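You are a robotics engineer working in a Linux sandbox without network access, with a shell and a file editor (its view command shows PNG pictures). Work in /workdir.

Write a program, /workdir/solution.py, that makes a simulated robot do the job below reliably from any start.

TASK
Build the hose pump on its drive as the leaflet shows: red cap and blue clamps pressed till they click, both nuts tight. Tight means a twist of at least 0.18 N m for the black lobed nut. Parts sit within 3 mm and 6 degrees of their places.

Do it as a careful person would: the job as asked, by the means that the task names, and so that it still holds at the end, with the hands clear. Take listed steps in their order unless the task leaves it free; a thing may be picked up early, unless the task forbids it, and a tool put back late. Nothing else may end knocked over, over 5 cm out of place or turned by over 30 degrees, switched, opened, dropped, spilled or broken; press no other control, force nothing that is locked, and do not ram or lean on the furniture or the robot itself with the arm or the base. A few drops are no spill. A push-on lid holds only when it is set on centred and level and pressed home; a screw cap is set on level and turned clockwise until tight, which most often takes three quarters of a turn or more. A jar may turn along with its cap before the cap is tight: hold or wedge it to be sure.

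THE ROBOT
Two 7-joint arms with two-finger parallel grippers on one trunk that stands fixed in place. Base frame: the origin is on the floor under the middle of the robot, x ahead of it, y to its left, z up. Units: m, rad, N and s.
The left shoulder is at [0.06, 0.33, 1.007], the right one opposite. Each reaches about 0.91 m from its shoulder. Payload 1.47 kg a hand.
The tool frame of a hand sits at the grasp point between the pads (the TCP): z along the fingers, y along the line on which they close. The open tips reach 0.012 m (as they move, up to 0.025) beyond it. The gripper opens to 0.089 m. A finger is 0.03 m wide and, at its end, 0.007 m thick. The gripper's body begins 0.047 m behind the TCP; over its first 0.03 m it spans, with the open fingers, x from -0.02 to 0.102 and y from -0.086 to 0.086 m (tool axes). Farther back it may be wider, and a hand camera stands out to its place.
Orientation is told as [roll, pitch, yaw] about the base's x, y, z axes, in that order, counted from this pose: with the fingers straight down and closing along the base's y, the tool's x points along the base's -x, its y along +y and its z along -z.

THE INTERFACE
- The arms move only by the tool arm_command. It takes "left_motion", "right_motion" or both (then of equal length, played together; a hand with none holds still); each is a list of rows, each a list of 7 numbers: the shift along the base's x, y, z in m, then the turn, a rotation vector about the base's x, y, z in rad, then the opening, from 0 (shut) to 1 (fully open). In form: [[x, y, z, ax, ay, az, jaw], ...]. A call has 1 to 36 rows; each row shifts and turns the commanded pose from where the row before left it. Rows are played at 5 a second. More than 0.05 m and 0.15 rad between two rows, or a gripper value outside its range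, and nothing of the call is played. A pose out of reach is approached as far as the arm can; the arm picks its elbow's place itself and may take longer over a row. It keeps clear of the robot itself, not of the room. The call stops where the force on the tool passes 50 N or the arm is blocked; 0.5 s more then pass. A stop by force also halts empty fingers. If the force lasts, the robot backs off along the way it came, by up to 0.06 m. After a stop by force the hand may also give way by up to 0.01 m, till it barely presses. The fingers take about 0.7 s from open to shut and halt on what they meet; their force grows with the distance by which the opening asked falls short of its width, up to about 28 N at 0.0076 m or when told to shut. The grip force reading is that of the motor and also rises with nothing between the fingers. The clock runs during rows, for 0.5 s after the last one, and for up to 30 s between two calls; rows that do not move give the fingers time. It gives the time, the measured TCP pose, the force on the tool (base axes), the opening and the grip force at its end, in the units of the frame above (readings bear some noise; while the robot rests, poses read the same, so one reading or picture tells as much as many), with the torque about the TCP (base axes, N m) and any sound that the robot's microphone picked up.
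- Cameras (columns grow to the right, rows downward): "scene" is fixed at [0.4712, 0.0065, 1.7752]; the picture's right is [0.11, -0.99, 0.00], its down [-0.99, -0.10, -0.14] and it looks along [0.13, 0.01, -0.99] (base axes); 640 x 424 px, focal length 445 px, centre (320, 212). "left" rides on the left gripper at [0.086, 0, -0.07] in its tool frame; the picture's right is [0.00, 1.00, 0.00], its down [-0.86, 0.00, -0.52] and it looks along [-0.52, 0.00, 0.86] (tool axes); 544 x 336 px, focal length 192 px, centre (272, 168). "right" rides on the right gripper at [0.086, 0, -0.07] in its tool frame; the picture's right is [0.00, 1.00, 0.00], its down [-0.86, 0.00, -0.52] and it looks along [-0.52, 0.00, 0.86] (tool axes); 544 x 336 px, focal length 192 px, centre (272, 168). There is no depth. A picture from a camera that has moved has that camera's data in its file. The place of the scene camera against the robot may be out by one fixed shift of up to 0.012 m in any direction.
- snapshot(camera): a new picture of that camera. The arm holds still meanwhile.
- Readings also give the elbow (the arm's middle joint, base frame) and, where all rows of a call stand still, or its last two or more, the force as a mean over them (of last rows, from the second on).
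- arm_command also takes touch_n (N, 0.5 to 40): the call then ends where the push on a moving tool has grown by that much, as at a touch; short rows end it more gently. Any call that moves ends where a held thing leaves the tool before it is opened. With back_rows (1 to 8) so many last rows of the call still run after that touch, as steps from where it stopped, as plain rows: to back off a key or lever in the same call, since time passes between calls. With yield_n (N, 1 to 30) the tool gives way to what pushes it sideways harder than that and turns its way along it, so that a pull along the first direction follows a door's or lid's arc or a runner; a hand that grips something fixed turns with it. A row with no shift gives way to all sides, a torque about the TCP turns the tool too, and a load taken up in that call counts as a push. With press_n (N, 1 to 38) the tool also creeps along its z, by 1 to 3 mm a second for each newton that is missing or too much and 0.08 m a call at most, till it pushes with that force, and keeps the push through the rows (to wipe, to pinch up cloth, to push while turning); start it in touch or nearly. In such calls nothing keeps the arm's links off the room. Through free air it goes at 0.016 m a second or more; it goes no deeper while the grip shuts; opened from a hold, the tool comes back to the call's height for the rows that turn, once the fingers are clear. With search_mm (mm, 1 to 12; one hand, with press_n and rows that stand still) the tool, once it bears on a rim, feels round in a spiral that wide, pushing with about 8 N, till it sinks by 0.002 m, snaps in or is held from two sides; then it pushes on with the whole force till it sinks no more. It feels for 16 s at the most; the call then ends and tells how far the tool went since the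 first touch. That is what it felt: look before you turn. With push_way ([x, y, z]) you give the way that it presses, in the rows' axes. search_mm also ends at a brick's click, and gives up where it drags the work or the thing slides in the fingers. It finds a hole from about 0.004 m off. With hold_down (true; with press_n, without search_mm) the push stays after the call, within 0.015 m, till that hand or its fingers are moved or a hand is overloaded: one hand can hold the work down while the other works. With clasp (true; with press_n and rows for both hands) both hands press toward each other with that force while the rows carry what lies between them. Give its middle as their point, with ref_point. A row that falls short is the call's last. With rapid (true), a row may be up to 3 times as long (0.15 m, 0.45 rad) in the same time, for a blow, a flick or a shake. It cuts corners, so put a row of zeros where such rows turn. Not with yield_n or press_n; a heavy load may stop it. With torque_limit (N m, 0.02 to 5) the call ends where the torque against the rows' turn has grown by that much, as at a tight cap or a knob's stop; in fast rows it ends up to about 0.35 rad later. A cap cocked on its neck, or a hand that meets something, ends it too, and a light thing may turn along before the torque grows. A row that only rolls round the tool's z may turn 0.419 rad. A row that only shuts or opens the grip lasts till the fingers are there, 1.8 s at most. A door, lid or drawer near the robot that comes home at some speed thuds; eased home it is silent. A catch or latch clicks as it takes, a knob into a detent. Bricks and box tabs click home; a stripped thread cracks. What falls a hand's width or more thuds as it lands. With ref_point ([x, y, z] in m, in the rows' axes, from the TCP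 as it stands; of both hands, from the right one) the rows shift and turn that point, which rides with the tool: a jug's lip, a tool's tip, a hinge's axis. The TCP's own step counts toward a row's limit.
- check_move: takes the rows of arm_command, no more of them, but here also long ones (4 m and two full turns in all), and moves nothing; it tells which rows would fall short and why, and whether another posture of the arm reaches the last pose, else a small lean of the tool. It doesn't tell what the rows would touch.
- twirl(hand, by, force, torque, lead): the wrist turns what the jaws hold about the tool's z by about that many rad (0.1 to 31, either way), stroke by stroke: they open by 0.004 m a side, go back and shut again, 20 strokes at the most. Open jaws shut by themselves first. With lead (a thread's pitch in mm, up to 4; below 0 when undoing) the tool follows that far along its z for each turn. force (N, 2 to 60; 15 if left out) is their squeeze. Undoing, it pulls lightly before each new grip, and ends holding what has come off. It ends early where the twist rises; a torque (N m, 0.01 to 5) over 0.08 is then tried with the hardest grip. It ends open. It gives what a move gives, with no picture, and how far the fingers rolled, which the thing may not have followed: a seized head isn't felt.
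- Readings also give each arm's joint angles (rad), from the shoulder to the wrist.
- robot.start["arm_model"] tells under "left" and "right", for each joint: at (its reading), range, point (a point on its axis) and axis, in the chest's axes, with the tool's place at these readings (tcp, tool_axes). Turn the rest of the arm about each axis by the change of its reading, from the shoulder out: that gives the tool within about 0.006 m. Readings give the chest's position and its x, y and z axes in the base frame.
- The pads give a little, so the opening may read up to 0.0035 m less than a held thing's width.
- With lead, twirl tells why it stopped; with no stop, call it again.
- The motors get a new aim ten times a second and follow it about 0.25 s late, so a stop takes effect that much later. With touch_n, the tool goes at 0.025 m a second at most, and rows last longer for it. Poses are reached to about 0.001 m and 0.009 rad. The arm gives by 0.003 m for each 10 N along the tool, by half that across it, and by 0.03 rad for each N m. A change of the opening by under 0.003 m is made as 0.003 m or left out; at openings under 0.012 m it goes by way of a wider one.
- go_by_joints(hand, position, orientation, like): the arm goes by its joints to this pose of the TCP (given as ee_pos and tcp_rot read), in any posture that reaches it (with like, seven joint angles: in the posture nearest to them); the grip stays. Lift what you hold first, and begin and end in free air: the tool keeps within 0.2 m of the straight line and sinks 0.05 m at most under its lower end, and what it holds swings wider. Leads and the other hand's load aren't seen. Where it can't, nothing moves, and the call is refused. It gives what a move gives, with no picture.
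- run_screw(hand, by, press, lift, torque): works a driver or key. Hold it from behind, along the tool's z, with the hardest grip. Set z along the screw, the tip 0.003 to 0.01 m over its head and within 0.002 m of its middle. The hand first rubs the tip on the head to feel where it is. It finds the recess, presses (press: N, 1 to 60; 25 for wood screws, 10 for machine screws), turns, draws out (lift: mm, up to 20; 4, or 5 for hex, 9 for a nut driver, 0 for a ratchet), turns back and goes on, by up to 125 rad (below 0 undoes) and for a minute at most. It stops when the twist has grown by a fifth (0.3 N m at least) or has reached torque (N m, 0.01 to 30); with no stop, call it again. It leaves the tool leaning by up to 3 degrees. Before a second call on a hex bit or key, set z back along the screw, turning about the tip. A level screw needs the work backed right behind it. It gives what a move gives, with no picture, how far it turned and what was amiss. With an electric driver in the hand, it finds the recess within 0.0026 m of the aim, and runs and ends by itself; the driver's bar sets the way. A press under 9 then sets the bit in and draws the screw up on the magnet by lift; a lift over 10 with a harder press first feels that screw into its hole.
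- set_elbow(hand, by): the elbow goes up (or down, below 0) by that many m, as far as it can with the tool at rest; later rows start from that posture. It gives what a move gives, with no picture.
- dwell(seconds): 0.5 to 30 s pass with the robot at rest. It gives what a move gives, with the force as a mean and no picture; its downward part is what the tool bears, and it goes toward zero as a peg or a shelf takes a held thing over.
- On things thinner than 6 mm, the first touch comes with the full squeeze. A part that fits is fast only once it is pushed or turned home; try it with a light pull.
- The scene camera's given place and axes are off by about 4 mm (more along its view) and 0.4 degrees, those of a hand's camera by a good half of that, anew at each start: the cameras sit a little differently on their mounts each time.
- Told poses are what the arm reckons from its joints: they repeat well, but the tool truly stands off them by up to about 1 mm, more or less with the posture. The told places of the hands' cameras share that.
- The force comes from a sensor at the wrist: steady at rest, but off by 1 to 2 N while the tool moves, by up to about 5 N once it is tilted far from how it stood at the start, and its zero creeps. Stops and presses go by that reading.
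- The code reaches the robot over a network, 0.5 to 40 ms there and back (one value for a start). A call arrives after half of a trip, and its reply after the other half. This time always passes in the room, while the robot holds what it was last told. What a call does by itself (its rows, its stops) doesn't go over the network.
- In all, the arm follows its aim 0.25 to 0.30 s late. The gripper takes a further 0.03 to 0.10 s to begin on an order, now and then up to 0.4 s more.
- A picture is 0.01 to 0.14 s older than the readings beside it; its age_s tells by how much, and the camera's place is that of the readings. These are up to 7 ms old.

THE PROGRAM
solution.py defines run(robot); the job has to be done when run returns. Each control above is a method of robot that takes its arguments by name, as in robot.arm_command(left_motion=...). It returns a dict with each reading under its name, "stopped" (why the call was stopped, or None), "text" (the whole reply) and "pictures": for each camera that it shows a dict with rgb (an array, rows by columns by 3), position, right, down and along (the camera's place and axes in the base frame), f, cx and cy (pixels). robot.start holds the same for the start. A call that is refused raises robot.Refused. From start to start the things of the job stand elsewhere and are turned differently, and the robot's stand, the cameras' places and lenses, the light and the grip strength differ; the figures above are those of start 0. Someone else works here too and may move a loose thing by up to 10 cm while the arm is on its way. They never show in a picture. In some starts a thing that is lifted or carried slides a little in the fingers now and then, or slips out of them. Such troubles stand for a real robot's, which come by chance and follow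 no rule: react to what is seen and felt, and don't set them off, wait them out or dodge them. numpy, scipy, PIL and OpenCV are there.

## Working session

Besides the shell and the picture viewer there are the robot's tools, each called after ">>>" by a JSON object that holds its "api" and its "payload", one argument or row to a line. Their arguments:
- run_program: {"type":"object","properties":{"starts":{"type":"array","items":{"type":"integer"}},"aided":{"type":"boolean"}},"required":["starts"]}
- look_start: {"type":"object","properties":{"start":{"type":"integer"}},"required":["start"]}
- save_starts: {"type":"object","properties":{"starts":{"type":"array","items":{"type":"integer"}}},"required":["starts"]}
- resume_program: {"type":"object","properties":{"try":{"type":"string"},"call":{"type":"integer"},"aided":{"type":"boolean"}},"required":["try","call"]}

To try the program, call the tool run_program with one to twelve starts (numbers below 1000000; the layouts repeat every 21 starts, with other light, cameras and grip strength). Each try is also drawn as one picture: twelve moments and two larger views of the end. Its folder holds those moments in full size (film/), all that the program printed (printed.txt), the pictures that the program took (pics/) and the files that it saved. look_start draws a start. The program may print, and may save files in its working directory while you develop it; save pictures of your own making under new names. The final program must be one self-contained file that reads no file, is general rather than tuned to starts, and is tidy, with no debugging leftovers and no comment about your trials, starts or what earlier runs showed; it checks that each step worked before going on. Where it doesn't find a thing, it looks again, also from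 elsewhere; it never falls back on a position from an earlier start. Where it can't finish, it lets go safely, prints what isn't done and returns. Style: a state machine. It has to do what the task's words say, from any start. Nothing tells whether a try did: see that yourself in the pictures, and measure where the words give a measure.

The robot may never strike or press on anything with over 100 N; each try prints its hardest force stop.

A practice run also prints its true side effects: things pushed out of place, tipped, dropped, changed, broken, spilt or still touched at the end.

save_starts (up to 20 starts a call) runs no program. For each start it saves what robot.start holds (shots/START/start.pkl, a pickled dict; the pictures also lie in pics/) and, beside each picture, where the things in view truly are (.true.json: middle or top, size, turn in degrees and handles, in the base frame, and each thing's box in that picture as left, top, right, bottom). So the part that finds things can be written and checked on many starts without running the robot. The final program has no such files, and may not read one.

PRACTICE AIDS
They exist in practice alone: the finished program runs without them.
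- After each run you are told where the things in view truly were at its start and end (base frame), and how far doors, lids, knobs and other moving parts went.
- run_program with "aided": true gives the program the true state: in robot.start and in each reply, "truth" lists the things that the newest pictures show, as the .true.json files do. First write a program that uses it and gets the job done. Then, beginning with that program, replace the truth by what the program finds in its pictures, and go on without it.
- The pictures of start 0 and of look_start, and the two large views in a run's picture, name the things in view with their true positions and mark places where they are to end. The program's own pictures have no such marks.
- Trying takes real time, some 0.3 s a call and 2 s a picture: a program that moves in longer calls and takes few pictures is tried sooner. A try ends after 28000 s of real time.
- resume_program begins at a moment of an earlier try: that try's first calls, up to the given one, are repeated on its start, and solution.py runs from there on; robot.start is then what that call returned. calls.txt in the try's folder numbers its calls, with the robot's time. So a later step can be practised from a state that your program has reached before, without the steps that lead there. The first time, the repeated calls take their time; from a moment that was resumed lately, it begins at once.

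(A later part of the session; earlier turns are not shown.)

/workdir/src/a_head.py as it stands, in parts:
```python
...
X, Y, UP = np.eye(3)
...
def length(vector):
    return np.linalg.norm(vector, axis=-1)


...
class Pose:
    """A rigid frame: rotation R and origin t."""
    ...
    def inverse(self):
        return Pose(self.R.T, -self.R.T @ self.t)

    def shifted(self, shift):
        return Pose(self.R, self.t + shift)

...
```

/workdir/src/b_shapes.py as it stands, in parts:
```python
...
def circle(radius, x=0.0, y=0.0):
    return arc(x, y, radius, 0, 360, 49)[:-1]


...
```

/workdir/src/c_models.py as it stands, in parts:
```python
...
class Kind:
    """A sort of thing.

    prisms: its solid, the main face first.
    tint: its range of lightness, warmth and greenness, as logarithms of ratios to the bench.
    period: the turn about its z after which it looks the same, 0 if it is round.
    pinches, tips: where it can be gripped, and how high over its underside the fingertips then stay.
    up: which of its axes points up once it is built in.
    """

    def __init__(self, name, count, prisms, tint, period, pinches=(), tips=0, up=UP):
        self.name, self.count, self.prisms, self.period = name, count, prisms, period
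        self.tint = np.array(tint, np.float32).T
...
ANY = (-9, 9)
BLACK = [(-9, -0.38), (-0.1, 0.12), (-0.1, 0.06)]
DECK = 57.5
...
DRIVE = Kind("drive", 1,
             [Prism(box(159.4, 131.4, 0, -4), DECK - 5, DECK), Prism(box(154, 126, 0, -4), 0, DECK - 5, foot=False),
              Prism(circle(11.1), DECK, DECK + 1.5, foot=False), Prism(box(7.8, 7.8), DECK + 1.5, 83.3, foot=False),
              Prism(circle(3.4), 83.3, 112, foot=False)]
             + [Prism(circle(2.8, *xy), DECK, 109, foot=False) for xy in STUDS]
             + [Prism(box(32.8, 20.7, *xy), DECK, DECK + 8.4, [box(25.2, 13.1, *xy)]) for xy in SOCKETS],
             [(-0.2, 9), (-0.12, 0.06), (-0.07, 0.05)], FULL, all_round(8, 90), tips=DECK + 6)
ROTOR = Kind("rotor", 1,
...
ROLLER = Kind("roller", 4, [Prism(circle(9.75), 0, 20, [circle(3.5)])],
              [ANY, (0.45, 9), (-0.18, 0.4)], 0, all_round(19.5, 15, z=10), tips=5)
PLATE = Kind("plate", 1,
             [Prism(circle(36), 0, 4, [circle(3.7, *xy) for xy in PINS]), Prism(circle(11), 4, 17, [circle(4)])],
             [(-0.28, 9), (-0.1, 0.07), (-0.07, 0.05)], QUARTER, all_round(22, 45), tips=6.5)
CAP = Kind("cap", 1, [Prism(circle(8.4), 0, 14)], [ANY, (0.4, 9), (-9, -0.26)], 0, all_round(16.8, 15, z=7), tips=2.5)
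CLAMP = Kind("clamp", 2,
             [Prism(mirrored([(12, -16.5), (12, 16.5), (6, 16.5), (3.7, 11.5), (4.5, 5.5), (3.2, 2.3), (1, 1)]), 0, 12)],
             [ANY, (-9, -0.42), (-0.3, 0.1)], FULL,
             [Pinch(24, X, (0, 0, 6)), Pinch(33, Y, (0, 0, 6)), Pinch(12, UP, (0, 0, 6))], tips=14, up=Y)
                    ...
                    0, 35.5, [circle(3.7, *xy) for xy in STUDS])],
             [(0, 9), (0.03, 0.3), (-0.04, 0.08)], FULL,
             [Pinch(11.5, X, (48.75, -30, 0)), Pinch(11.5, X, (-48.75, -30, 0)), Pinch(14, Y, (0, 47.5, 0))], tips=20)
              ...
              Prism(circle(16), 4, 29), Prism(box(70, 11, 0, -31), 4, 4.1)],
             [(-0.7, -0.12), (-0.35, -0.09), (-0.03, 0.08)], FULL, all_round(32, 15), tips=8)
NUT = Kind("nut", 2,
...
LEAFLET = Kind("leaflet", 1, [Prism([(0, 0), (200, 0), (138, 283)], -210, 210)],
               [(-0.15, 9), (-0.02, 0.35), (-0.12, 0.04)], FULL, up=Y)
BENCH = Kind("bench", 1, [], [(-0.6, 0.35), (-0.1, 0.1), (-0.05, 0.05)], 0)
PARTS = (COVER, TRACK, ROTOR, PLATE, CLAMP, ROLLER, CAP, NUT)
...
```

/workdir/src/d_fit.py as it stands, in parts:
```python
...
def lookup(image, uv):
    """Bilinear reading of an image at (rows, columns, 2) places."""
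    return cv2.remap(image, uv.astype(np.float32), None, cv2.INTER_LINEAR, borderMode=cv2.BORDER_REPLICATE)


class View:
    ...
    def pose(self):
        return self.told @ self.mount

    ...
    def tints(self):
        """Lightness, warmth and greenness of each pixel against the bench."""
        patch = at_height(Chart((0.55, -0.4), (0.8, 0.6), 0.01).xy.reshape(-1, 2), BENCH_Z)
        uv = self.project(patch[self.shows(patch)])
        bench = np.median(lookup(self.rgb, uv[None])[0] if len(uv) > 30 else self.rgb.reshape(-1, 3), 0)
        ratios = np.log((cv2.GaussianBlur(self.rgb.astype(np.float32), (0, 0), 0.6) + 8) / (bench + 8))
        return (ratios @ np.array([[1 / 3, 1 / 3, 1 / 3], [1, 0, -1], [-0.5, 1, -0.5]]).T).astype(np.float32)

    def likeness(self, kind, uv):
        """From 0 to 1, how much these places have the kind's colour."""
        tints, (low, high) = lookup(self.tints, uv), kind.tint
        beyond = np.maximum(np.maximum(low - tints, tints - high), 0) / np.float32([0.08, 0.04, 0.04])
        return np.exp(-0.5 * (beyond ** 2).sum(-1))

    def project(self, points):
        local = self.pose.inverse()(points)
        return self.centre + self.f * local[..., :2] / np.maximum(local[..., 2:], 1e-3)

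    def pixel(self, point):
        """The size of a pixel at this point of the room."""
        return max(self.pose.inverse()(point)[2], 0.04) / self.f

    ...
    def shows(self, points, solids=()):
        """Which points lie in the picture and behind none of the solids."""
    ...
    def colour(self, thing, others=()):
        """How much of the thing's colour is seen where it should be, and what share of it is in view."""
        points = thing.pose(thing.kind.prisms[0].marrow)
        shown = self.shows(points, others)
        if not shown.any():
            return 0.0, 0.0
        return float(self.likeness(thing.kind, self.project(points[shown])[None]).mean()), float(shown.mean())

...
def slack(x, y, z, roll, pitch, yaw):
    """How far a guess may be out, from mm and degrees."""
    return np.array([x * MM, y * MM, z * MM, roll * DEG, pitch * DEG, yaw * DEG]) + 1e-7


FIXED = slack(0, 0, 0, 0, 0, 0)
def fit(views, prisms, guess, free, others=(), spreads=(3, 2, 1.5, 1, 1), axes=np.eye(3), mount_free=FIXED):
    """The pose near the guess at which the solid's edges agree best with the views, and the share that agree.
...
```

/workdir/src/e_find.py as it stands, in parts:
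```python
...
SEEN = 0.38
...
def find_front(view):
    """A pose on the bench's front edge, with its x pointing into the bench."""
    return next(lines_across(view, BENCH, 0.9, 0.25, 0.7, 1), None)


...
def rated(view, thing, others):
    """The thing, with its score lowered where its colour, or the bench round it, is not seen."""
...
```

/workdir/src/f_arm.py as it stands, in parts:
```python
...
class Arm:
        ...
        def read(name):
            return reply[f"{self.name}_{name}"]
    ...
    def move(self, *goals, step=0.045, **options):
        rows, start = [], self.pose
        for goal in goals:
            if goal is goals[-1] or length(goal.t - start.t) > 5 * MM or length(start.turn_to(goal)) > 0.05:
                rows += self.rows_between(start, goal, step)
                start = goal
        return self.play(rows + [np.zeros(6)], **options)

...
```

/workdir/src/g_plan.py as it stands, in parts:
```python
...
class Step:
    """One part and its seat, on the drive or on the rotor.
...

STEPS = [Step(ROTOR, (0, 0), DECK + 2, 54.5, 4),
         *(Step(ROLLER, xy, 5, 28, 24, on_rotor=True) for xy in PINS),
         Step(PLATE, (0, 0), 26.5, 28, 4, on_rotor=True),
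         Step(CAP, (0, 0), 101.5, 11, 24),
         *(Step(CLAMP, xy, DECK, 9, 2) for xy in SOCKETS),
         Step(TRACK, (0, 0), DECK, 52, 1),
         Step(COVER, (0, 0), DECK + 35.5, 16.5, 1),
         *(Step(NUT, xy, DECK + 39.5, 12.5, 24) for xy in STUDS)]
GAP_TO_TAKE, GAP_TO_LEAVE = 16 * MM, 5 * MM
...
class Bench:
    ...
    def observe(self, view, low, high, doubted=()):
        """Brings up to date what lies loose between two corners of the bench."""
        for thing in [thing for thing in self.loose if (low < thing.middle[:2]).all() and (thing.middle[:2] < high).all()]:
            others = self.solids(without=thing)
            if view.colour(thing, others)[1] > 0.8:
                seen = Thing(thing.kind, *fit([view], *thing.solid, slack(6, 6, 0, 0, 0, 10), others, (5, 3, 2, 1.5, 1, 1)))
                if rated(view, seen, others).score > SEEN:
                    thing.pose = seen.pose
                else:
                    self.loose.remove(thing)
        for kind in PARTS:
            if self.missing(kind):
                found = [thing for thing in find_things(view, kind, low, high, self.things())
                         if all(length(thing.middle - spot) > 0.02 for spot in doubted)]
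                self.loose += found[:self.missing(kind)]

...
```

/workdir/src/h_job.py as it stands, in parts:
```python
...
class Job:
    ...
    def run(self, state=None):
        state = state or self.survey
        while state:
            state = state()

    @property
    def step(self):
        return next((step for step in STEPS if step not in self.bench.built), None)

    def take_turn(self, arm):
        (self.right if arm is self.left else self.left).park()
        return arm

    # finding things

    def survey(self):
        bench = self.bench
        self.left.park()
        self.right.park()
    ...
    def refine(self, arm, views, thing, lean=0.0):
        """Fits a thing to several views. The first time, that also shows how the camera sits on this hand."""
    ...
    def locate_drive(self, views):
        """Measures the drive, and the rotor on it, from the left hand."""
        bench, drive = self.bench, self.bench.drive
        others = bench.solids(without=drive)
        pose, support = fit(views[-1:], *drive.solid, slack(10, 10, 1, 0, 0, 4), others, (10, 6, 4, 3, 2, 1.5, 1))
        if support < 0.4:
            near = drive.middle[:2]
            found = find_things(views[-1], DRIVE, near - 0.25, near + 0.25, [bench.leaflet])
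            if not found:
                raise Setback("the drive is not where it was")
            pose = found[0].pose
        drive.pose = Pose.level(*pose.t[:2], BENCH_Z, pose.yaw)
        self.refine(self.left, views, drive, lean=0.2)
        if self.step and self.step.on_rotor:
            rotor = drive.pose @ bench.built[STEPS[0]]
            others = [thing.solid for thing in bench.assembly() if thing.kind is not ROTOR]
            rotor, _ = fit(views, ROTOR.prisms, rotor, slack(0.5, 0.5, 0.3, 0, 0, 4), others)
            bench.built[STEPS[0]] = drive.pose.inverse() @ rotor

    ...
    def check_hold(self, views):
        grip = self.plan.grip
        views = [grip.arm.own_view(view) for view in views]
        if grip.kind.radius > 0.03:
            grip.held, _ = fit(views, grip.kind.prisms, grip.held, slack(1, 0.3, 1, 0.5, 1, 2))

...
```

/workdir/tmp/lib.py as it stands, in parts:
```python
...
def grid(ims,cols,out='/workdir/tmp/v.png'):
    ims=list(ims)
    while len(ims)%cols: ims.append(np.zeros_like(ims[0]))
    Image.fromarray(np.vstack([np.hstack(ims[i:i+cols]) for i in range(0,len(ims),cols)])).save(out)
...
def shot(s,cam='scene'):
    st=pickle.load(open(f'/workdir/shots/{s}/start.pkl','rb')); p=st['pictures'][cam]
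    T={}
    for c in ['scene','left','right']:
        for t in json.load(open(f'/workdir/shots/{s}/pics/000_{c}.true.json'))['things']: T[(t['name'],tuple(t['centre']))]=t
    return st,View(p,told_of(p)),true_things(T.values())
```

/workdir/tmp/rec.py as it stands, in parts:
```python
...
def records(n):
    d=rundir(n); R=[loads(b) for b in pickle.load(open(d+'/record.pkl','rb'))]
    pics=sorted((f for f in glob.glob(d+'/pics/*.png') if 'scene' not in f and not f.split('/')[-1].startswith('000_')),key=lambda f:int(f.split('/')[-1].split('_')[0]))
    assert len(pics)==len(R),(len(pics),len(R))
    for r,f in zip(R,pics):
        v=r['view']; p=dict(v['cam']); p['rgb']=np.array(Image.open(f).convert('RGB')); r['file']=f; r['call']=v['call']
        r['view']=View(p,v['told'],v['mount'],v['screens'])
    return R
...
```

View /workdir/tmp/v.png

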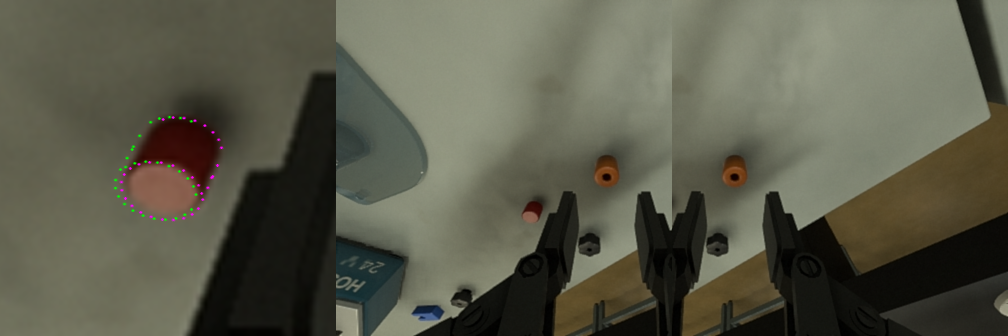

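```bash
cd /workdir; sed -i 's/\[\[1 \/ 3, 1 \/ 3, 1 \/ 3\], \[1, 0, -1\], \[-0.5, 1, -0.5\]\]/[[1 \/ 3, 1 \/ 3, 1 \/ 3], [1, -1, 0], [0, 1, -1]]/; s/"""Lightness, warmth and greenness of each pixel against the bench."""/"""Lightness, red over green, and green over blue of each pixel, against the bench."""/' src/d_fit.py; grep -n "1, -1, 0" src/d_fit.py
cat > tmp/q.py <<'EOF'
exec(open('/workdir/tmp/rec.py').read())
import collections
P,GG=pickle.load(open('/workdir/tmp/ba1.pkl','rb'))
S=collections.defaultdict(list)
def add(v,T,tag):
    for t in T:
        pts=t.pose(t.kind.prisms[0].marrow); sh=v.shows(pts,[o.solid for o in T if o is not t]+[(t.kind.prisms[1:],t.pose)])
        if sh.mean()>0.5 and v.pixel(t.middle)<0.0035: S[t.kind.name,tag].append(np.median(lookup(v.tints,v.project(pts[sh])[None])[0],0))
for g in GG:
    st,_,T=shot(g[0]%21)
    for r in records((12,g[0]))[:23]:
        v=r['view']; v.mount=Pose(*g[3:]); add(v,T,'hand')
for n in (10,11):
    for r in records(n): add(r['view'],[t for t in r['things'] if t.kind is not LEAFLET and t.pose.t[2]<.745],'hand') if r['call']>10 and not r['load'] else None
for s in range(20):
    st,v,T=shot(s); found=[]
    for t in T:
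        if t.kind is DRIVE:
            fit([v],*t.solid,FIXED,(),(6,4,3,2,1.5,1),mount_free=slack(8,8,3,.1,.1,.3))
    for t in T:
        t.pose,t.score=fit([v],*t.solid,slack(4,4,0,0,0,5),(),(3,2,1.5,1))
    add(v,[t for t in T if t.score>.45],'scene')
for k in sorted(S):
    a=np.array(S[k]); print(f'{k[0]:7s}{k[1]:6s}{len(a):4d}',*[np.round(np.percentile(a[:,i],[1,5,50,95,99]),2) for i in range(3)])
pickle.dump(dict(S),open('/workdir/tmp/tints.pkl','wb'))
im=np.full((900,900,3),255,np.uint8)
col=dict(cap=(255,0,0),roller=(255,150,0),clamp=(0,0,255),nut=(0,0,0),rotor=(90,90,90),plate=(0,200,200),cover=(0,160,0),track=(200,200,0),drive=(200,0,200))
for k in S:
    for a in S[k]: cv2.circle(im,(int(350+300*a[1]),int(450-300*a[2])),3 if k[1]=='hand' else 2,col[k[0]],1 if k[1]=='hand' else -1)
for i in np.arange(-1,2,.5): cv2.line(im,(int(350+300*i),0),(int(350+300*i),900),(220,220,220)); cv2.line(im,(0,int(450-300*i)),(900,int(450-300*i)),(220,220,220))
grid([im],1)
EOF
python tmp/q.py
```

```text
37:        return (ratios @ np.array([[1 / 3, 1 / 3, 1 / 3], [1, -1, 0], [0, 1, -1]]).T).astype(np.float32)
cap    hand    82 [-0.63 -0.61 -0.46  0.01  0.04] [0.28 0.47 0.99 1.15 1.19] [-0.02  0.01  0.06  0.09  0.09]
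cap    scene   20 [-0.61 -0.59 -0.39 -0.18 -0.18] [0.59 0.6  0.88 0.99 0.99] [-0.    0.    0.03  0.07  0.08]
clamp  hand   142 [-0.54 -0.46 -0.35 -0.07  0.06] [-0.58 -0.53 -0.42 -0.21 -0.17] [-0.66 -0.65 -0.58 -0.43 -0.37]
clamp  scene   38 [-0.53 -0.46 -0.25 -0.01  0.04] [-0.5  -0.47 -0.26 -0.14 -0.12] [-0.62 -0.61 -0.49 -0.36 -0.33]
cover  hand    45 [-0.5  -0.49 -0.38 -0.31 -0.23] [-0.12 -0.12 -0.11 -0.07 -0.07] [-0.09 -0.09 -0.07 -0.04 -0.03]
cover  scene   20 [-0.42 -0.42 -0.32 -0.29 -0.28] [-0.11 -0.11 -0.1  -0.08 -0.08] [-0.07 -0.07 -0.06 -0.04 -0.03]
drive  hand   122 [-0.04  0.05  0.23  0.35  0.36] [-0.    0.    0.01  0.02  0.03] [-0.06 -0.05 -0.03 -0.01 -0.01]
drive  scene   20 [0.05 0.06 0.2  0.34 0.35] [0.   0.   0.01 0.02 0.02] [-0.05 -0.05 -0.04 -0.02 -0.02]
nut    hand   128 [-0.97 -0.92 -0.79 -0.51  0.13] [-0.02 -0.    0.01  0.03  0.03] [-0.06 -0.05 -0.02  0.    0.01]
nut    scene   39 [-0.98 -0.92 -0.67 -0.5  -0.46] [0.   0.01 0.02 0.03 0.03] [-0.06 -0.05 -0.03  0.    0.02]
plate  hand    71 [-0.61 -0.56  0.14  0.4   0.46] [0.   0.01 0.02 0.03 0.03] [-0.05 -0.02 -0.01  0.02  0.03]
plate  scene   20 [-0.15 -0.05  0.17  0.31  0.36] [-0.    0.    0.01  0.02  0.03] [-0.05 -0.05 -0.02 -0.    0.  ]
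roller hand   262 [-0.72 -0.42 -0.19 -0.02  0.06] [0.04 0.35 0.48 0.56 0.58] [0.   0.29 0.62 0.92 1.  ]
roller scene   80 [-0.37 -0.29 -0.1   0.03  0.06] [0.26 0.3  0.4  0.48 0.49] [0.23 0.26 0.41 0.58 0.6 ]
rotor  hand    65 [-1.94 -1.78 -1.07 -0.65 -0.61] [-0.01 -0.    0.02  0.04  0.04] [-0.06 -0.06 -0.02  0.01  0.02]
rotor  scene   19 [-1.29 -1.18 -0.94 -0.63 -0.56] [0.01 0.01 0.02 0.03 0.03] [-0.06 -0.06 -0.04 -0.02 -0.02]
track  hand    61 [-0.5   0.08  0.27  0.44  0.54] [0.02 0.02 0.05 0.06 0.06] [0.04 0.05 0.07 0.09 0.1 ]
track  scene   20 [0.14 0.15 0.26 0.32 0.33] [-0.02  0.03  0.04  0.05  0.06] [0.05 0.06 0.07 0.08 0.09]
```

View /workdir/tmp/v.png

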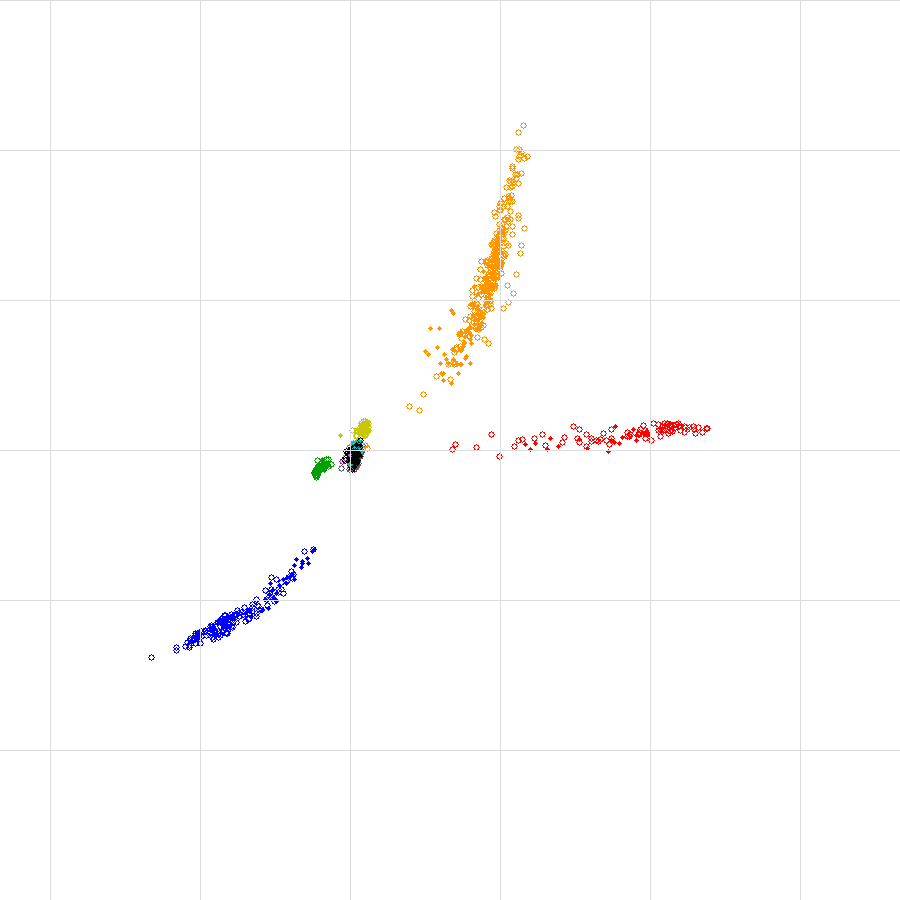

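```bash
cd /workdir; python - <<'EOF'
def sub(p,*pairs):
    s=open(p).read()
    for a,b in pairs:
        assert s.count(a)==1,(a,s.count(a))
        s=s.replace(a,b)
    open(p,'w').write(s)
open('tmp/ed.py','w').write('''def sub(p,*pairs):
    p='/workdir/'+p; s=open(p).read()
    for a,b in pairs:
        assert s.count(a)==1,(a,s.count(a))
        s=s.replace(a,b)
    open(p,'w').write(s)
''')
sub('src/c_models.py',
("BLACK = [(-9, -0.38), (-0.1, 0.12), (-0.1, 0.06)]","BLACK = [(-9, -0.38), (-0.03, 0.06), (-0.09, 0.04)]"),
("[(-0.2, 9), (-0.12, 0.06), (-0.07, 0.05)]","[(-0.2, 9), (-0.03, 0.04), (-0.09, 0.02)]"),
("[ANY, (0.45, 9), (-0.18, 0.4)]","[ANY, (0.18, 0.7), (0.16, 9)]"),
("[(-0.28, 9), (-0.1, 0.07), (-0.07, 0.05)]","[(-0.28, 9), (-0.03, 0.05), (-0.08, 0.035)]"),
("[ANY, (0.4, 9), (-9, -0.26)]","[ANY, (0.25, 9), (-0.05, 0.11)]"),
("[ANY, (-9, -0.42), (-0.3, 0.1)]","[ANY, (-9, -0.1), (-9, -0.25)]"),
("[(0, 9), (0.03, 0.3), (-0.04, 0.08)]","[(0, 9), (0, 0.1), (0.035, 0.16)]"),
("[(-0.7, -0.12), (-0.35, -0.09), (-0.03, 0.08)]","[(-0.7, -0.12), (-0.18, -0.055), (-0.14, -0.01)]"),
("[(-0.15, 9), (-0.02, 0.35), (-0.12, 0.04)]","[(-0.15, 9), (0, 0.25), (-0.05, 0.15)]"),
("[(-0.6, 0.35), (-0.1, 0.1), (-0.05, 0.05)]","[(-0.6, 0.35), (-0.06, 0.06), (-0.06, 0.06)]"),
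("its range of lightness, warmth and greenness, as logarithms of ratios to the bench","its range of each of a view's tints"))
sub('src/d_fit.py',("np.float32([0.08, 0.04, 0.04])","np.float32([0.08, 0.03, 0.03])"))
sub('src/g_plan.py',("DECK + 2, 54.5, 4)","DECK + 2, 53, 4)"),("Step(PLATE, (0, 0), 26.5, 28, 4","Step(PLATE, (0, 0), 26, 27, 4"),("Step(CAP, (0, 0), 101.5, 11, 24)","Step(CAP, (0, 0), 102.5, 10, 24)"),("DECK, 52, 1)","DECK, 51.5, 1)"),("DECK + 35.5, 16.5, 1)","DECK + 35.5, 16, 1)"),("DECK + 39.5, 12.5, 24)","DECK + 39.5, 12, 24)"),
("                if rated(view, seen, others).score > SEEN:","                if seen.score * (0.7 + view.colour(seen, others)[0]) > SEEN:"))
sub('src/h_job.py',("""        if grip.kind.radius > 0.03:
            grip.held, _ = fit(views, grip.kind.prisms, grip.held, slack(1, 0.3, 1, 0.5, 1, 2))""","""        big = grip.kind.radius > 0.03
        free = slack(1, 1, 1, 0.5, 1, 2) if big else slack(1, 1, 0, 0, 0, 0)
        grip.held, _ = fit(views, grip.kind.prisms, grip.held, free)"""),("self.refine(self.left, views, drive, lean=0.2)","self.refine(self.left, views, drive, lean=0.05)"))
EOF
cat tmp/t2.py; python tmp/t2.py $(seq 0 9) > tmp/o1.txt & python tmp/t2.py $(seq 10 19) > tmp/o2.txt; wait; cat tmp/o1.txt tmp/o2.txt | cut -c1-200; python tmp/build.py --extra tmp/x1.py
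```

```text
exec(open('/workdir/tmp/lib.py').read())
ims=[]
for s in map(int,sys.argv[1:]):
    st,v,T=shot(s); t0=time.time(); line=[]
    F=[find_leaflet(v)]; t1=time.time()-t0
    line.append(f'leaf {F[0].score:.2f} {F[0].pose.t[:2].round(2)}')
    for k in (DRIVE,)+PARTS:
        kept=find_things(v,k,WORK_LOW,WORK_HIGH,F); F+=kept[:k.count]
        if k is DRIVE: d=[t for t in T if t.kind is DRIVE][0].pose.t-F[1].pose.t
        good=[];bad=[]
        for th in kept:
            m=[t for t in T if t.kind is k and length((t.pose.t-th.pose.t-d)[:2])<0.015]
            if m: good.append(f"{th.score:.2f}"+(f"/{wrap(th.pose.yaw-m[0].pose.yaw,k.period)/DEG:.0f}" if k.period>1.1 and abs(wrap(th.pose.yaw-m[0].pose.yaw,k.period))>3*DEG else ''))
            else: bad.append((th.score,th.pose.t[:2].round(2).tolist()))
        if len(good)!=k.count or bad: line.append(f"{k.name} {' '.join(good)}"+('' if len(good)==k.count or k is LEAFLET else ' !!')+(f" [{bad[0][0]:.2f} {bad[0][1]}]" if bad else ''))
    print(s,round(t1,1),round(time.time()-t0,1),' | '.join(line))
    im=v.rgb.copy()
    for th in F:
        e=Edges(v,*th.solid)
        for p in v.project(th.pose(e.points)): cv2.circle(im,tuple(np.round(p*16).astype(int)),8,(0,255,0),-1,cv2.LINE_AA,4)
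    b=bench_outline(v); cv2.polylines(im,[np.int32(v.project(at_height(b[:,0],BENCH_Z)))],True,(255,0,255),1,cv2.LINE_AA)
    pickle.dump((F[0].pose.R,F[0].pose.t,b),open(f'/workdir/shots/{s}/leaf.pkl','wb'))
    ims.append(cv2.resize(im,None,fx=.75,fy=.75,interpolation=cv2.INTER_AREA))
grid(ims,4)
0 1.6 7.8 leaf 0.74 [0.91 0.01]
10 1.8 7.8 leaf 0.84 [0.85 0.36] | clamp 0.68 !!
1429 linesTraceback (most recent call last):
  File "/workdir/tmp/t2.py", line 21, in <module>
    b=bench_outline(v); cv2.polylines(im,[np.int32(v.project(at_height(b[:,0],BENCH_Z)))],True,(255,0,255),1,cv2.LINE_AA)
      ^^^^^^^^^^^^^
NameError: name 'bench_outline' is not defined
Traceback (most recent call last):
  File "/workdir/tmp/t2.py", line 21, in <module>
    b=bench_outline(v); cv2.polylines(im,[np.int32(v.project(at_height(b[:,0],BENCH_Z)))],True,(255,0,255),1,cv2.LINE_AA)
      ^^^^^^^^^^^^^
NameError: name 'bench_outline' is not defined
```

```bash
cd /workdir; python - <<'EOF'
s=open('tmp/t2.py').read()
s=s[:s.index("    im=v.rgb.copy()")]
s=s.replace("    print(s,round","    fr=find_front(v); old=pickle.load(open(f'/workdir/shots/{s}/leaf.pkl','rb')); line.append('front %.0f leaf %.0f'%(1000*(fr.inverse()(old[3]))[0],1000*length(F[0].pose.t-old[1])))\n    print(s,round")
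open('tmp/t2.py','w').write(s)
EOF
export OMP_NUM_THREADS=1; python tmp/t2.py $(seq 0 9) > tmp/o1.txt & python tmp/t2.py $(seq 10 19) > tmp/o2.txt; wait; cat tmp/o1.txt tmp/o2.txt | cut -c1-200
```

```text
0 1.6 9.8 leaf 0.74 [0.91 0.01] | front 0 leaf 0
1 1.7 10.0 leaf 0.79 [1.   0.12] | front 0 leaf 0
2 1.9 10.1 leaf 0.49 [0.87 0.29] | nut 0.65 !! | front 0 leaf 0
3 1.8 10.1 leaf 0.71 [0.94 0.09] | front 0 leaf 0
4 1.8 10.2 leaf 0.77 [0.94 0.18] | front 0 leaf 0
5 1.9 10.1 leaf 0.86 [0.94 0.14] | front 0 leaf 0
6 1.9 9.9 leaf 0.63 [0.99 0.15] | front 0 leaf 0
7 1.7 9.7 leaf 0.78 [0.92 0.19] | nut 0.72 !! | front 0 leaf 0
8 1.7 10.0 leaf 0.83 [0.84 0.37] | front 0 leaf 0
9 1.9 10.2 leaf 0.89 [0.9  0.09] | nut 0.72 0.71 [0.41 [0.54, -0.58]] | front 0 leaf 0
10 1.9 10.0 leaf 0.84 [0.85 0.36] | clamp 0.68 !! | front 2 leaf 0
11 1.7 10.0 leaf 0.84 [0.87 0.1 ] | rotor  !! | front 0 leaf 0
12 1.9 10.2 leaf 0.48 [0.89 0.28] | front 0 leaf 0
13 1.8 10.2 leaf 0.71 [0.98 0.18] | front 0 leaf 0
14 1.7 10.3 leaf 0.85 [0.99 0.24] | front 0 leaf 0
15 1.7 10.2 leaf 0.82 [0.94 0.17] | front 0 leaf 0
16 1.8 9.8 leaf 0.84 [0.89 0.24] | nut 0.68 !! | front -3 leaf 0
17 1.9 9.9 leaf 0.46 [0.89 0.09] | front 0 leaf 0
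18 1.6 9.7 leaf 0.85 [0.95 0.21] | nut 0.62 0.51 [0.41 [0.55, 0.23]] | front 0 leaf 0
19 1.8 10.1 leaf 0.85 [0.89 0.13] | front 0 leaf 0
```

>>> {"api": "run_program", "payload": {
  "starts": [10],
  "aided": true
}}

```text
start 10: the program ran to its end; ended at 193 s after 112 calls; force stops 0; side effects: none; picture: runs/013_start10/film.png
truly, at the start (base frame, m): pump drive middle [0.675, 0.185, 0.796], turned 12.0 degrees; cream pump track middle [0.696, 0.382, 0.758], turned 102.0 degrees; black pump rotor middle [0.569, 0.391, 0.756], turned -156.0 degrees; orange roller middle [0.51, -0.006, 0.75], turned -92.0 degrees; orange roller middle [0.455, 0.332, 0.75], turned 170.0 degrees; orange roller middle [0.439, 0.267, 0.75], turned -17.0 degrees; orange roller middle [0.644, -0.221, 0.75], turned -35.0 degrees; silver rotor plate middle [0.601, 0.624, 0.749], turned -47.0 degrees; clear pump cover middle [0.687, -0.035, 0.754], turned 110.0 degrees; blue tube clamp middle [0.54, 0.228, 0.746], turned 140.0 degrees; black lobed nut middle [0.477, -0.079, 0.748], turned 16.0 degrees; blue tube clamp middle [0.46, 0.093, 0.746], turned 91.0 degrees; black lobed nut middle [0.524, 0.135, 0.748], turned -121.0 degrees; red rotor cap middle [0.547, -0.073, 0.747], turned -83.0 degrees
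truly, at the end (base frame, m): pump drive middle [0.675, 0.185, 0.796], turned 12.0 degrees; cream pump track middle [0.696, 0.382, 0.758], turned 102.0 degrees; black pump rotor middle [0.674, 0.189, 0.816], turned -168.0 degrees; orange roller middle [0.658, 0.165, 0.815], turned -11.0 degrees; orange roller middle [0.65, 0.205, 0.815], turned 136.0 degrees; orange roller middle [0.69, 0.213, 0.815], turned 57.0 degrees; orange roller middle [0.668, -0.267, 0.75], turned -31.0 degrees; silver rotor plate middle [0.601, 0.624, 0.749], turned -47.0 degrees; clear pump cover middle [0.687, -0.035, 0.754], turned 110.0 degrees; blue tube clamp middle [0.54, 0.228, 0.746], turned 140.0 degrees; black lobed nut middle [0.477, -0.079, 0.748], turned 16.0 degrees; blue tube clamp middle [0.46, 0.093, 0.746], turned 91.0 degrees; black lobed nut middle [0.524, 0.135, 0.748], turned -121.0 degrees; red rotor cap middle [0.547, -0.073, 0.747], turned -83.0 degrees
.15]]
      off seat [[-0.11 -0.14  0.25] [-0.12  0.04 -0.15]]
#23 call 76 t=134 let_go 
#25 call 79 t=137 approach roller (511.8 -9.5 740.0 y2.1) left tilt 0 twist -6 -> seat
      refine (510.1 -5.9 740.7 y5.2) 0.81 [[ 0.39 -0.4   0.73] [-0.   -0.    0.29]]
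#26 call 83 t=144 grasp 
   [85] 147s l 5 {'touch_n': 6} p=[510.7  -5.2 770.6] F=[ 0.  -0.2  0.4] w=35.7 
#27 call 88 t=151 align 
      drive (674.4 190.2 741.4 y11.9) 0.76 lean 0.07 singles [-0.15  0.55 -0.49] [ 0.17 -0.06  0.05] rotor (0.4 -0.4 59.0 y-1.3)
      hold [[-1.01  0.06  1.01] [ 0.05  0.7  -0.24]]0.60 [[-1.51 -0.06  1.31] [0.89 0.48 0.01]]0.70 [[-2.06 -0.01  1.83] [ 0.11 -0.01  0.21]]0.67
      drive (674.5 190.2 741.4 y11.9) 0.75 lean 0.06 singles [-0.21  0.53 -0.49] [ 0.11 -0.08  0.06] [ 0.11  0.06 -0.02] rotor (0.3 -0.3 58.9 y-1.3)
      hold [[-0.87 -0.1   1.04] [ 0.02  0.68 -0.23]]0.60 [[-1.75 -0.08  1.81] [-0.19  0.49  0.21]]0.64
      drive (674.5 190.2 741.4 y11.9) 0.75 lean 0.08 singles [ 0.07 -0.08  0.06] [ 0.07  0.07 -0.03] [ 0.12  0.02 -0.03] rotor (0.4 -0.3 58.9 y-1.3)
      hold [[-0.93 -0.09  1.03] [ 0.02  0.69 -0.23]]0.60 [[-1.79 -0.07  1.79] [-0.19  0.56  0.27]]0.64
#28 call 97 t=161 insert 
      off seat [[ 0.12 -0.09 32.71] [-0.01  0.39  0.02]]
   [98] 166s l 22 {'touch_n': 5} p=[659.2 165.9 836.1] F=[-0.2 -0.1  1.2] w=20.0 stopped in row 22 (left hand): the force on the tool changed by as much as was asked; the commanded pose now lies on the row's line, as far along as the tool got
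      off seat [[ 0.72 -0.39  0.81] [-0.01  0.39  0.02]]
      off seat [[ 0.72 -0.39  0.81] [-0.01  0.39  0.02]]
#29 call 98 t=166 let_go 
#31 call 101 t=169 approach roller (645.2 -226.5 740.0 y-0.5) right tilt 0 twist 4 -> (530.0 -160.0 740.0 y15.0)
   [103] 176s l go_by_joints  p=[ 197.3  705.8 1007. ] F=[ 0.2 -0.2  0.4] w=24.8 
      refine (643.9 -220.7 738.3 y5.6) 0.80 [[-1.69  1.51 -1.7 ] [-0.   -0.   -0.82]]
      mount [[-1.48  0.56 -3.7 ] [ 0.15 -0.05 -0.  ]]
#32 call 109 t=188 grasp 
   [111] 192s r 6 {'touch_n': 6} p=[ 644.1 -220.7  768.8] F=[-0.1 -0.4  0.3] w=36.1 
Traceback (most recent call last):
  File "solution.py", line 1422, in run
    Job(rob).run()
    ~~~~~~~~~~~~^^
  File "solution.py", line 1057, in run
    state = state()
  File "solution.py", line 1382, in g
    return f(self, *a)
  File "solution.py", line 1205, in grasp
    raise Setback(f"the fingers missed the {thing.kind.name}")
<run_path>.Setback: the fingers missed the roller
calls 112 sim 193.0 real 165
```

```bash
cd /workdir; python - <<'EOF'
exec(open('tmp/ed.py').read())
sub('src/h_job.py',("""        while state:
            state = state()
""","""        while state:
            try:
                state = state()
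            except Setback as setback:
                print(f"Setback: {setback}.")
                self.setbacks += 1
                state = self.recover if self.setbacks < 4 else None

    def recover(self):
        for arm in (self.left, self.right):
            if arm.load:
                return None
            if not arm.parked:
                arm.move(arm.pose.shifted(UP * 0.04), step=0.015)
        return self.survey
"""))
EOF
python tmp/build.py --extra tmp/x1.py --resume 13 32
```

```text
try 013_start10 call 109 grasp
1443 lines
```

>>> {"api": "resume_program", "payload": {
  "try": "013_start10",
  "call": 109,
  "aided": true
}}

```text
start 10: the program ran to its end; ended at 854 s after 354 calls; force stops 0; side effects: wp cover is still touched; picture: runs/014_start10/film.png
truly, at the start (base frame, m): pump drive middle [0.675, 0.185, 0.796], turned 12.0 degrees; cream pump track middle [0.696, 0.382, 0.758], turned 102.0 degrees; black pump rotor middle [0.569, 0.391, 0.756], turned -156.0 degrees; orange roller middle [0.51, -0.006, 0.75], turned -92.0 degrees; orange roller middle [0.455, 0.332, 0.75], turned 170.0 degrees; orange roller middle [0.439, 0.267, 0.75], turned -17.0 degrees; orange roller middle [0.644, -0.221, 0.75], turned -35.0 degrees; silver rotor plate middle [0.601, 0.624, 0.749], turned -47.0 degrees; clear pump cover middle [0.687, -0.035, 0.754], turned 110.0 degrees; blue tube clamp middle [0.54, 0.228, 0.746], turned 140.0 degrees; black lobed nut middle [0.477, -0.079, 0.748], turned 16.0 degrees; blue tube clamp middle [0.46, 0.093, 0.746], turned 91.0 degrees; black lobed nut middle [0.524, 0.135, 0.748], turned -121.0 degrees; red rotor cap middle [0.547, -0.073, 0.747], turned -83.0 degrees
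truly, at the end (base frame, m): pump drive middle [0.675, 0.185, 0.796], turned 12.0 degrees; cream pump track middle [0.672, 0.197, 0.816], turned 11.0 degrees; black pump rotor middle [0.674, 0.189, 0.816], turned -171.0 degrees; orange roller middle [0.657, 0.166, 0.815], turned -14.0 degrees; orange roller middle [0.698, 0.172, 0.815], turned -8.0 degrees; silver rotor plate middle [0.674, 0.189, 0.834], turned -80.0 degrees; clear pump cover middle [0.199, 0.696, 0.986], turned -156.0 degrees; blue tube clamp middle [0.656, 0.128, 0.815], turned 12.0 degrees; black lobed nut middle [0.477, -0.079, 0.748], turned 16.0 degrees; blue tube clamp middle [0.715, 0.141, 0.815], turned -168.0 degrees; black lobed nut middle [0.524, 0.135, 0.748], turned -121.0 degrees; red rotor cap middle [0.674, 0.189, 0.85], turned -52.0 degrees
 129.5 856.9] F=[-0.4 -0.8  0.9] w=0.0 stopped in row 7 (left hand): the force on the tool changed by as much as was asked; the commanded pose now lies on the row's line, as far along as the tool got
   [426] 792s l 15 {'press_n': 36} p=[658.6 128.7 855.5] F=[-15.8   4.3  36.3] w=0.0 heard: snap
#83 call 426 t=792 let_go 
#85 call 428 t=794 approach track (709.8 382.2 740.0 y101.4) left tilt 0 twist 2 -> seat
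      refine (703.0 384.3 741.6 y102.2) 0.70 [[-2.56  1.19  1.62] [ 0.  0. -3.]]
#86 call 432 t=800 grasp 
   [434] 804s l 6 {'touch_n': 6} p=[722.  437.4 786.5] F=[-0.4 -0.7  0.1] w=28.1 
#87 call 437 t=807 align 
      drive (674.4 190.1 740.8 y11.8) 0.74 lean 0.08 singles [-0.55 -0.04  0.08] [ 0.17  0.11 -0.08] rotor (0.3 0.1 58.9 y-1.5)
      hold [[ 0.7   0.07 -0.52] [-0.39  0.53 -0.34]]0.66 [[ 0.67 -0.09 -0.67] [0.05 0.29 0.02]]0.71 [[ 0.61  0.29 -0.12] [-0.64  0.03 -0.26]]0.71
      drive (674.5 190.2 740.9 y11.8) 0.74 lean 0.10 singles [-0.61 -0.07 -0.01] [ 0.11  0.08 -0.15] [0.13 0.19 0.21] rotor (0.3 0.1 58.9 y-1.5)
      hold [[-0.02  0.05 -0.06] [-0.09  0.41 -0.26]]0.67 [[-0.13  0.28  0.36] [-0.35 -0.02 -0.23]]0.70
      drive (674.5 190.2 740.8 y11.8) 0.75 lean 0.12 singles [ 0.08  0.07 -0.04] [0.09 0.17 0.32] [ 0.22 -0.03 -0.1 ] rotor (0.3 0.1 58.9 y-1.5)
      hold [[ 0.1  -0.22 -0.4 ] [ 0.23  0.44 -0.03]]0.67 [[-0.05  0.03  0.05] [-0.    0.04 -0.04]]0.69
#88 call 446 t=818 insert 
      off seat [[ 0.02 -0.24 55.35] [0.07 0.05 0.07]]
   [447] 824s l 29 {'touch_n': 5} p=[728.  170.6 844.1] F=[ 0.6 -0.8  0.8] w=12.0 stopped in row 29 (left hand): the force on the tool changed by as much as was asked; the commanded pose now lies on the row's line, as far along as the tool got
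      off seat [[ 0.22 -0.34  0.55] [ 0.04  0.22 -0.22]]
      off seat [[ 0.22 -0.34  0.55] [ 0.04  0.22 -0.22]]
#89 call 447 t=824 let_go 
#91 call 450 t=827 approach cover (696.9 -37.9 740.0 y109.5) left tilt 10 twist 5 -> (637.2 -38.0 740.0 y105.0)
      refine (694.7 -32.5 742.8 y110.6) 0.62 [[0.34 0.23 2.8 ] [ 0.   -0.    0.22]]
#92 call 455 t=836 grasp 
   [457] 840s l 7 {'touch_n': 6} p=[694.1 -32.3 777.6] F=[ 0.1 -0.9  0.1] w=47.6 
Setback: the fingers missed the cover.
#93 call 458 t=841 recover 
#94 call 459 t=843 survey 
   [461] 852s l go_by_joints  p=[ 196.6  706.2 1006.7] F=[-0.3 -0.7 -0.7] w=34.7 
Setback: no way to fetch the cover.
#96 call 462 t=852 recover 
#97 call 462 t=852 survey 
Setback: no way to fetch the cover.
calls 463 sim 852.1 real 584
```

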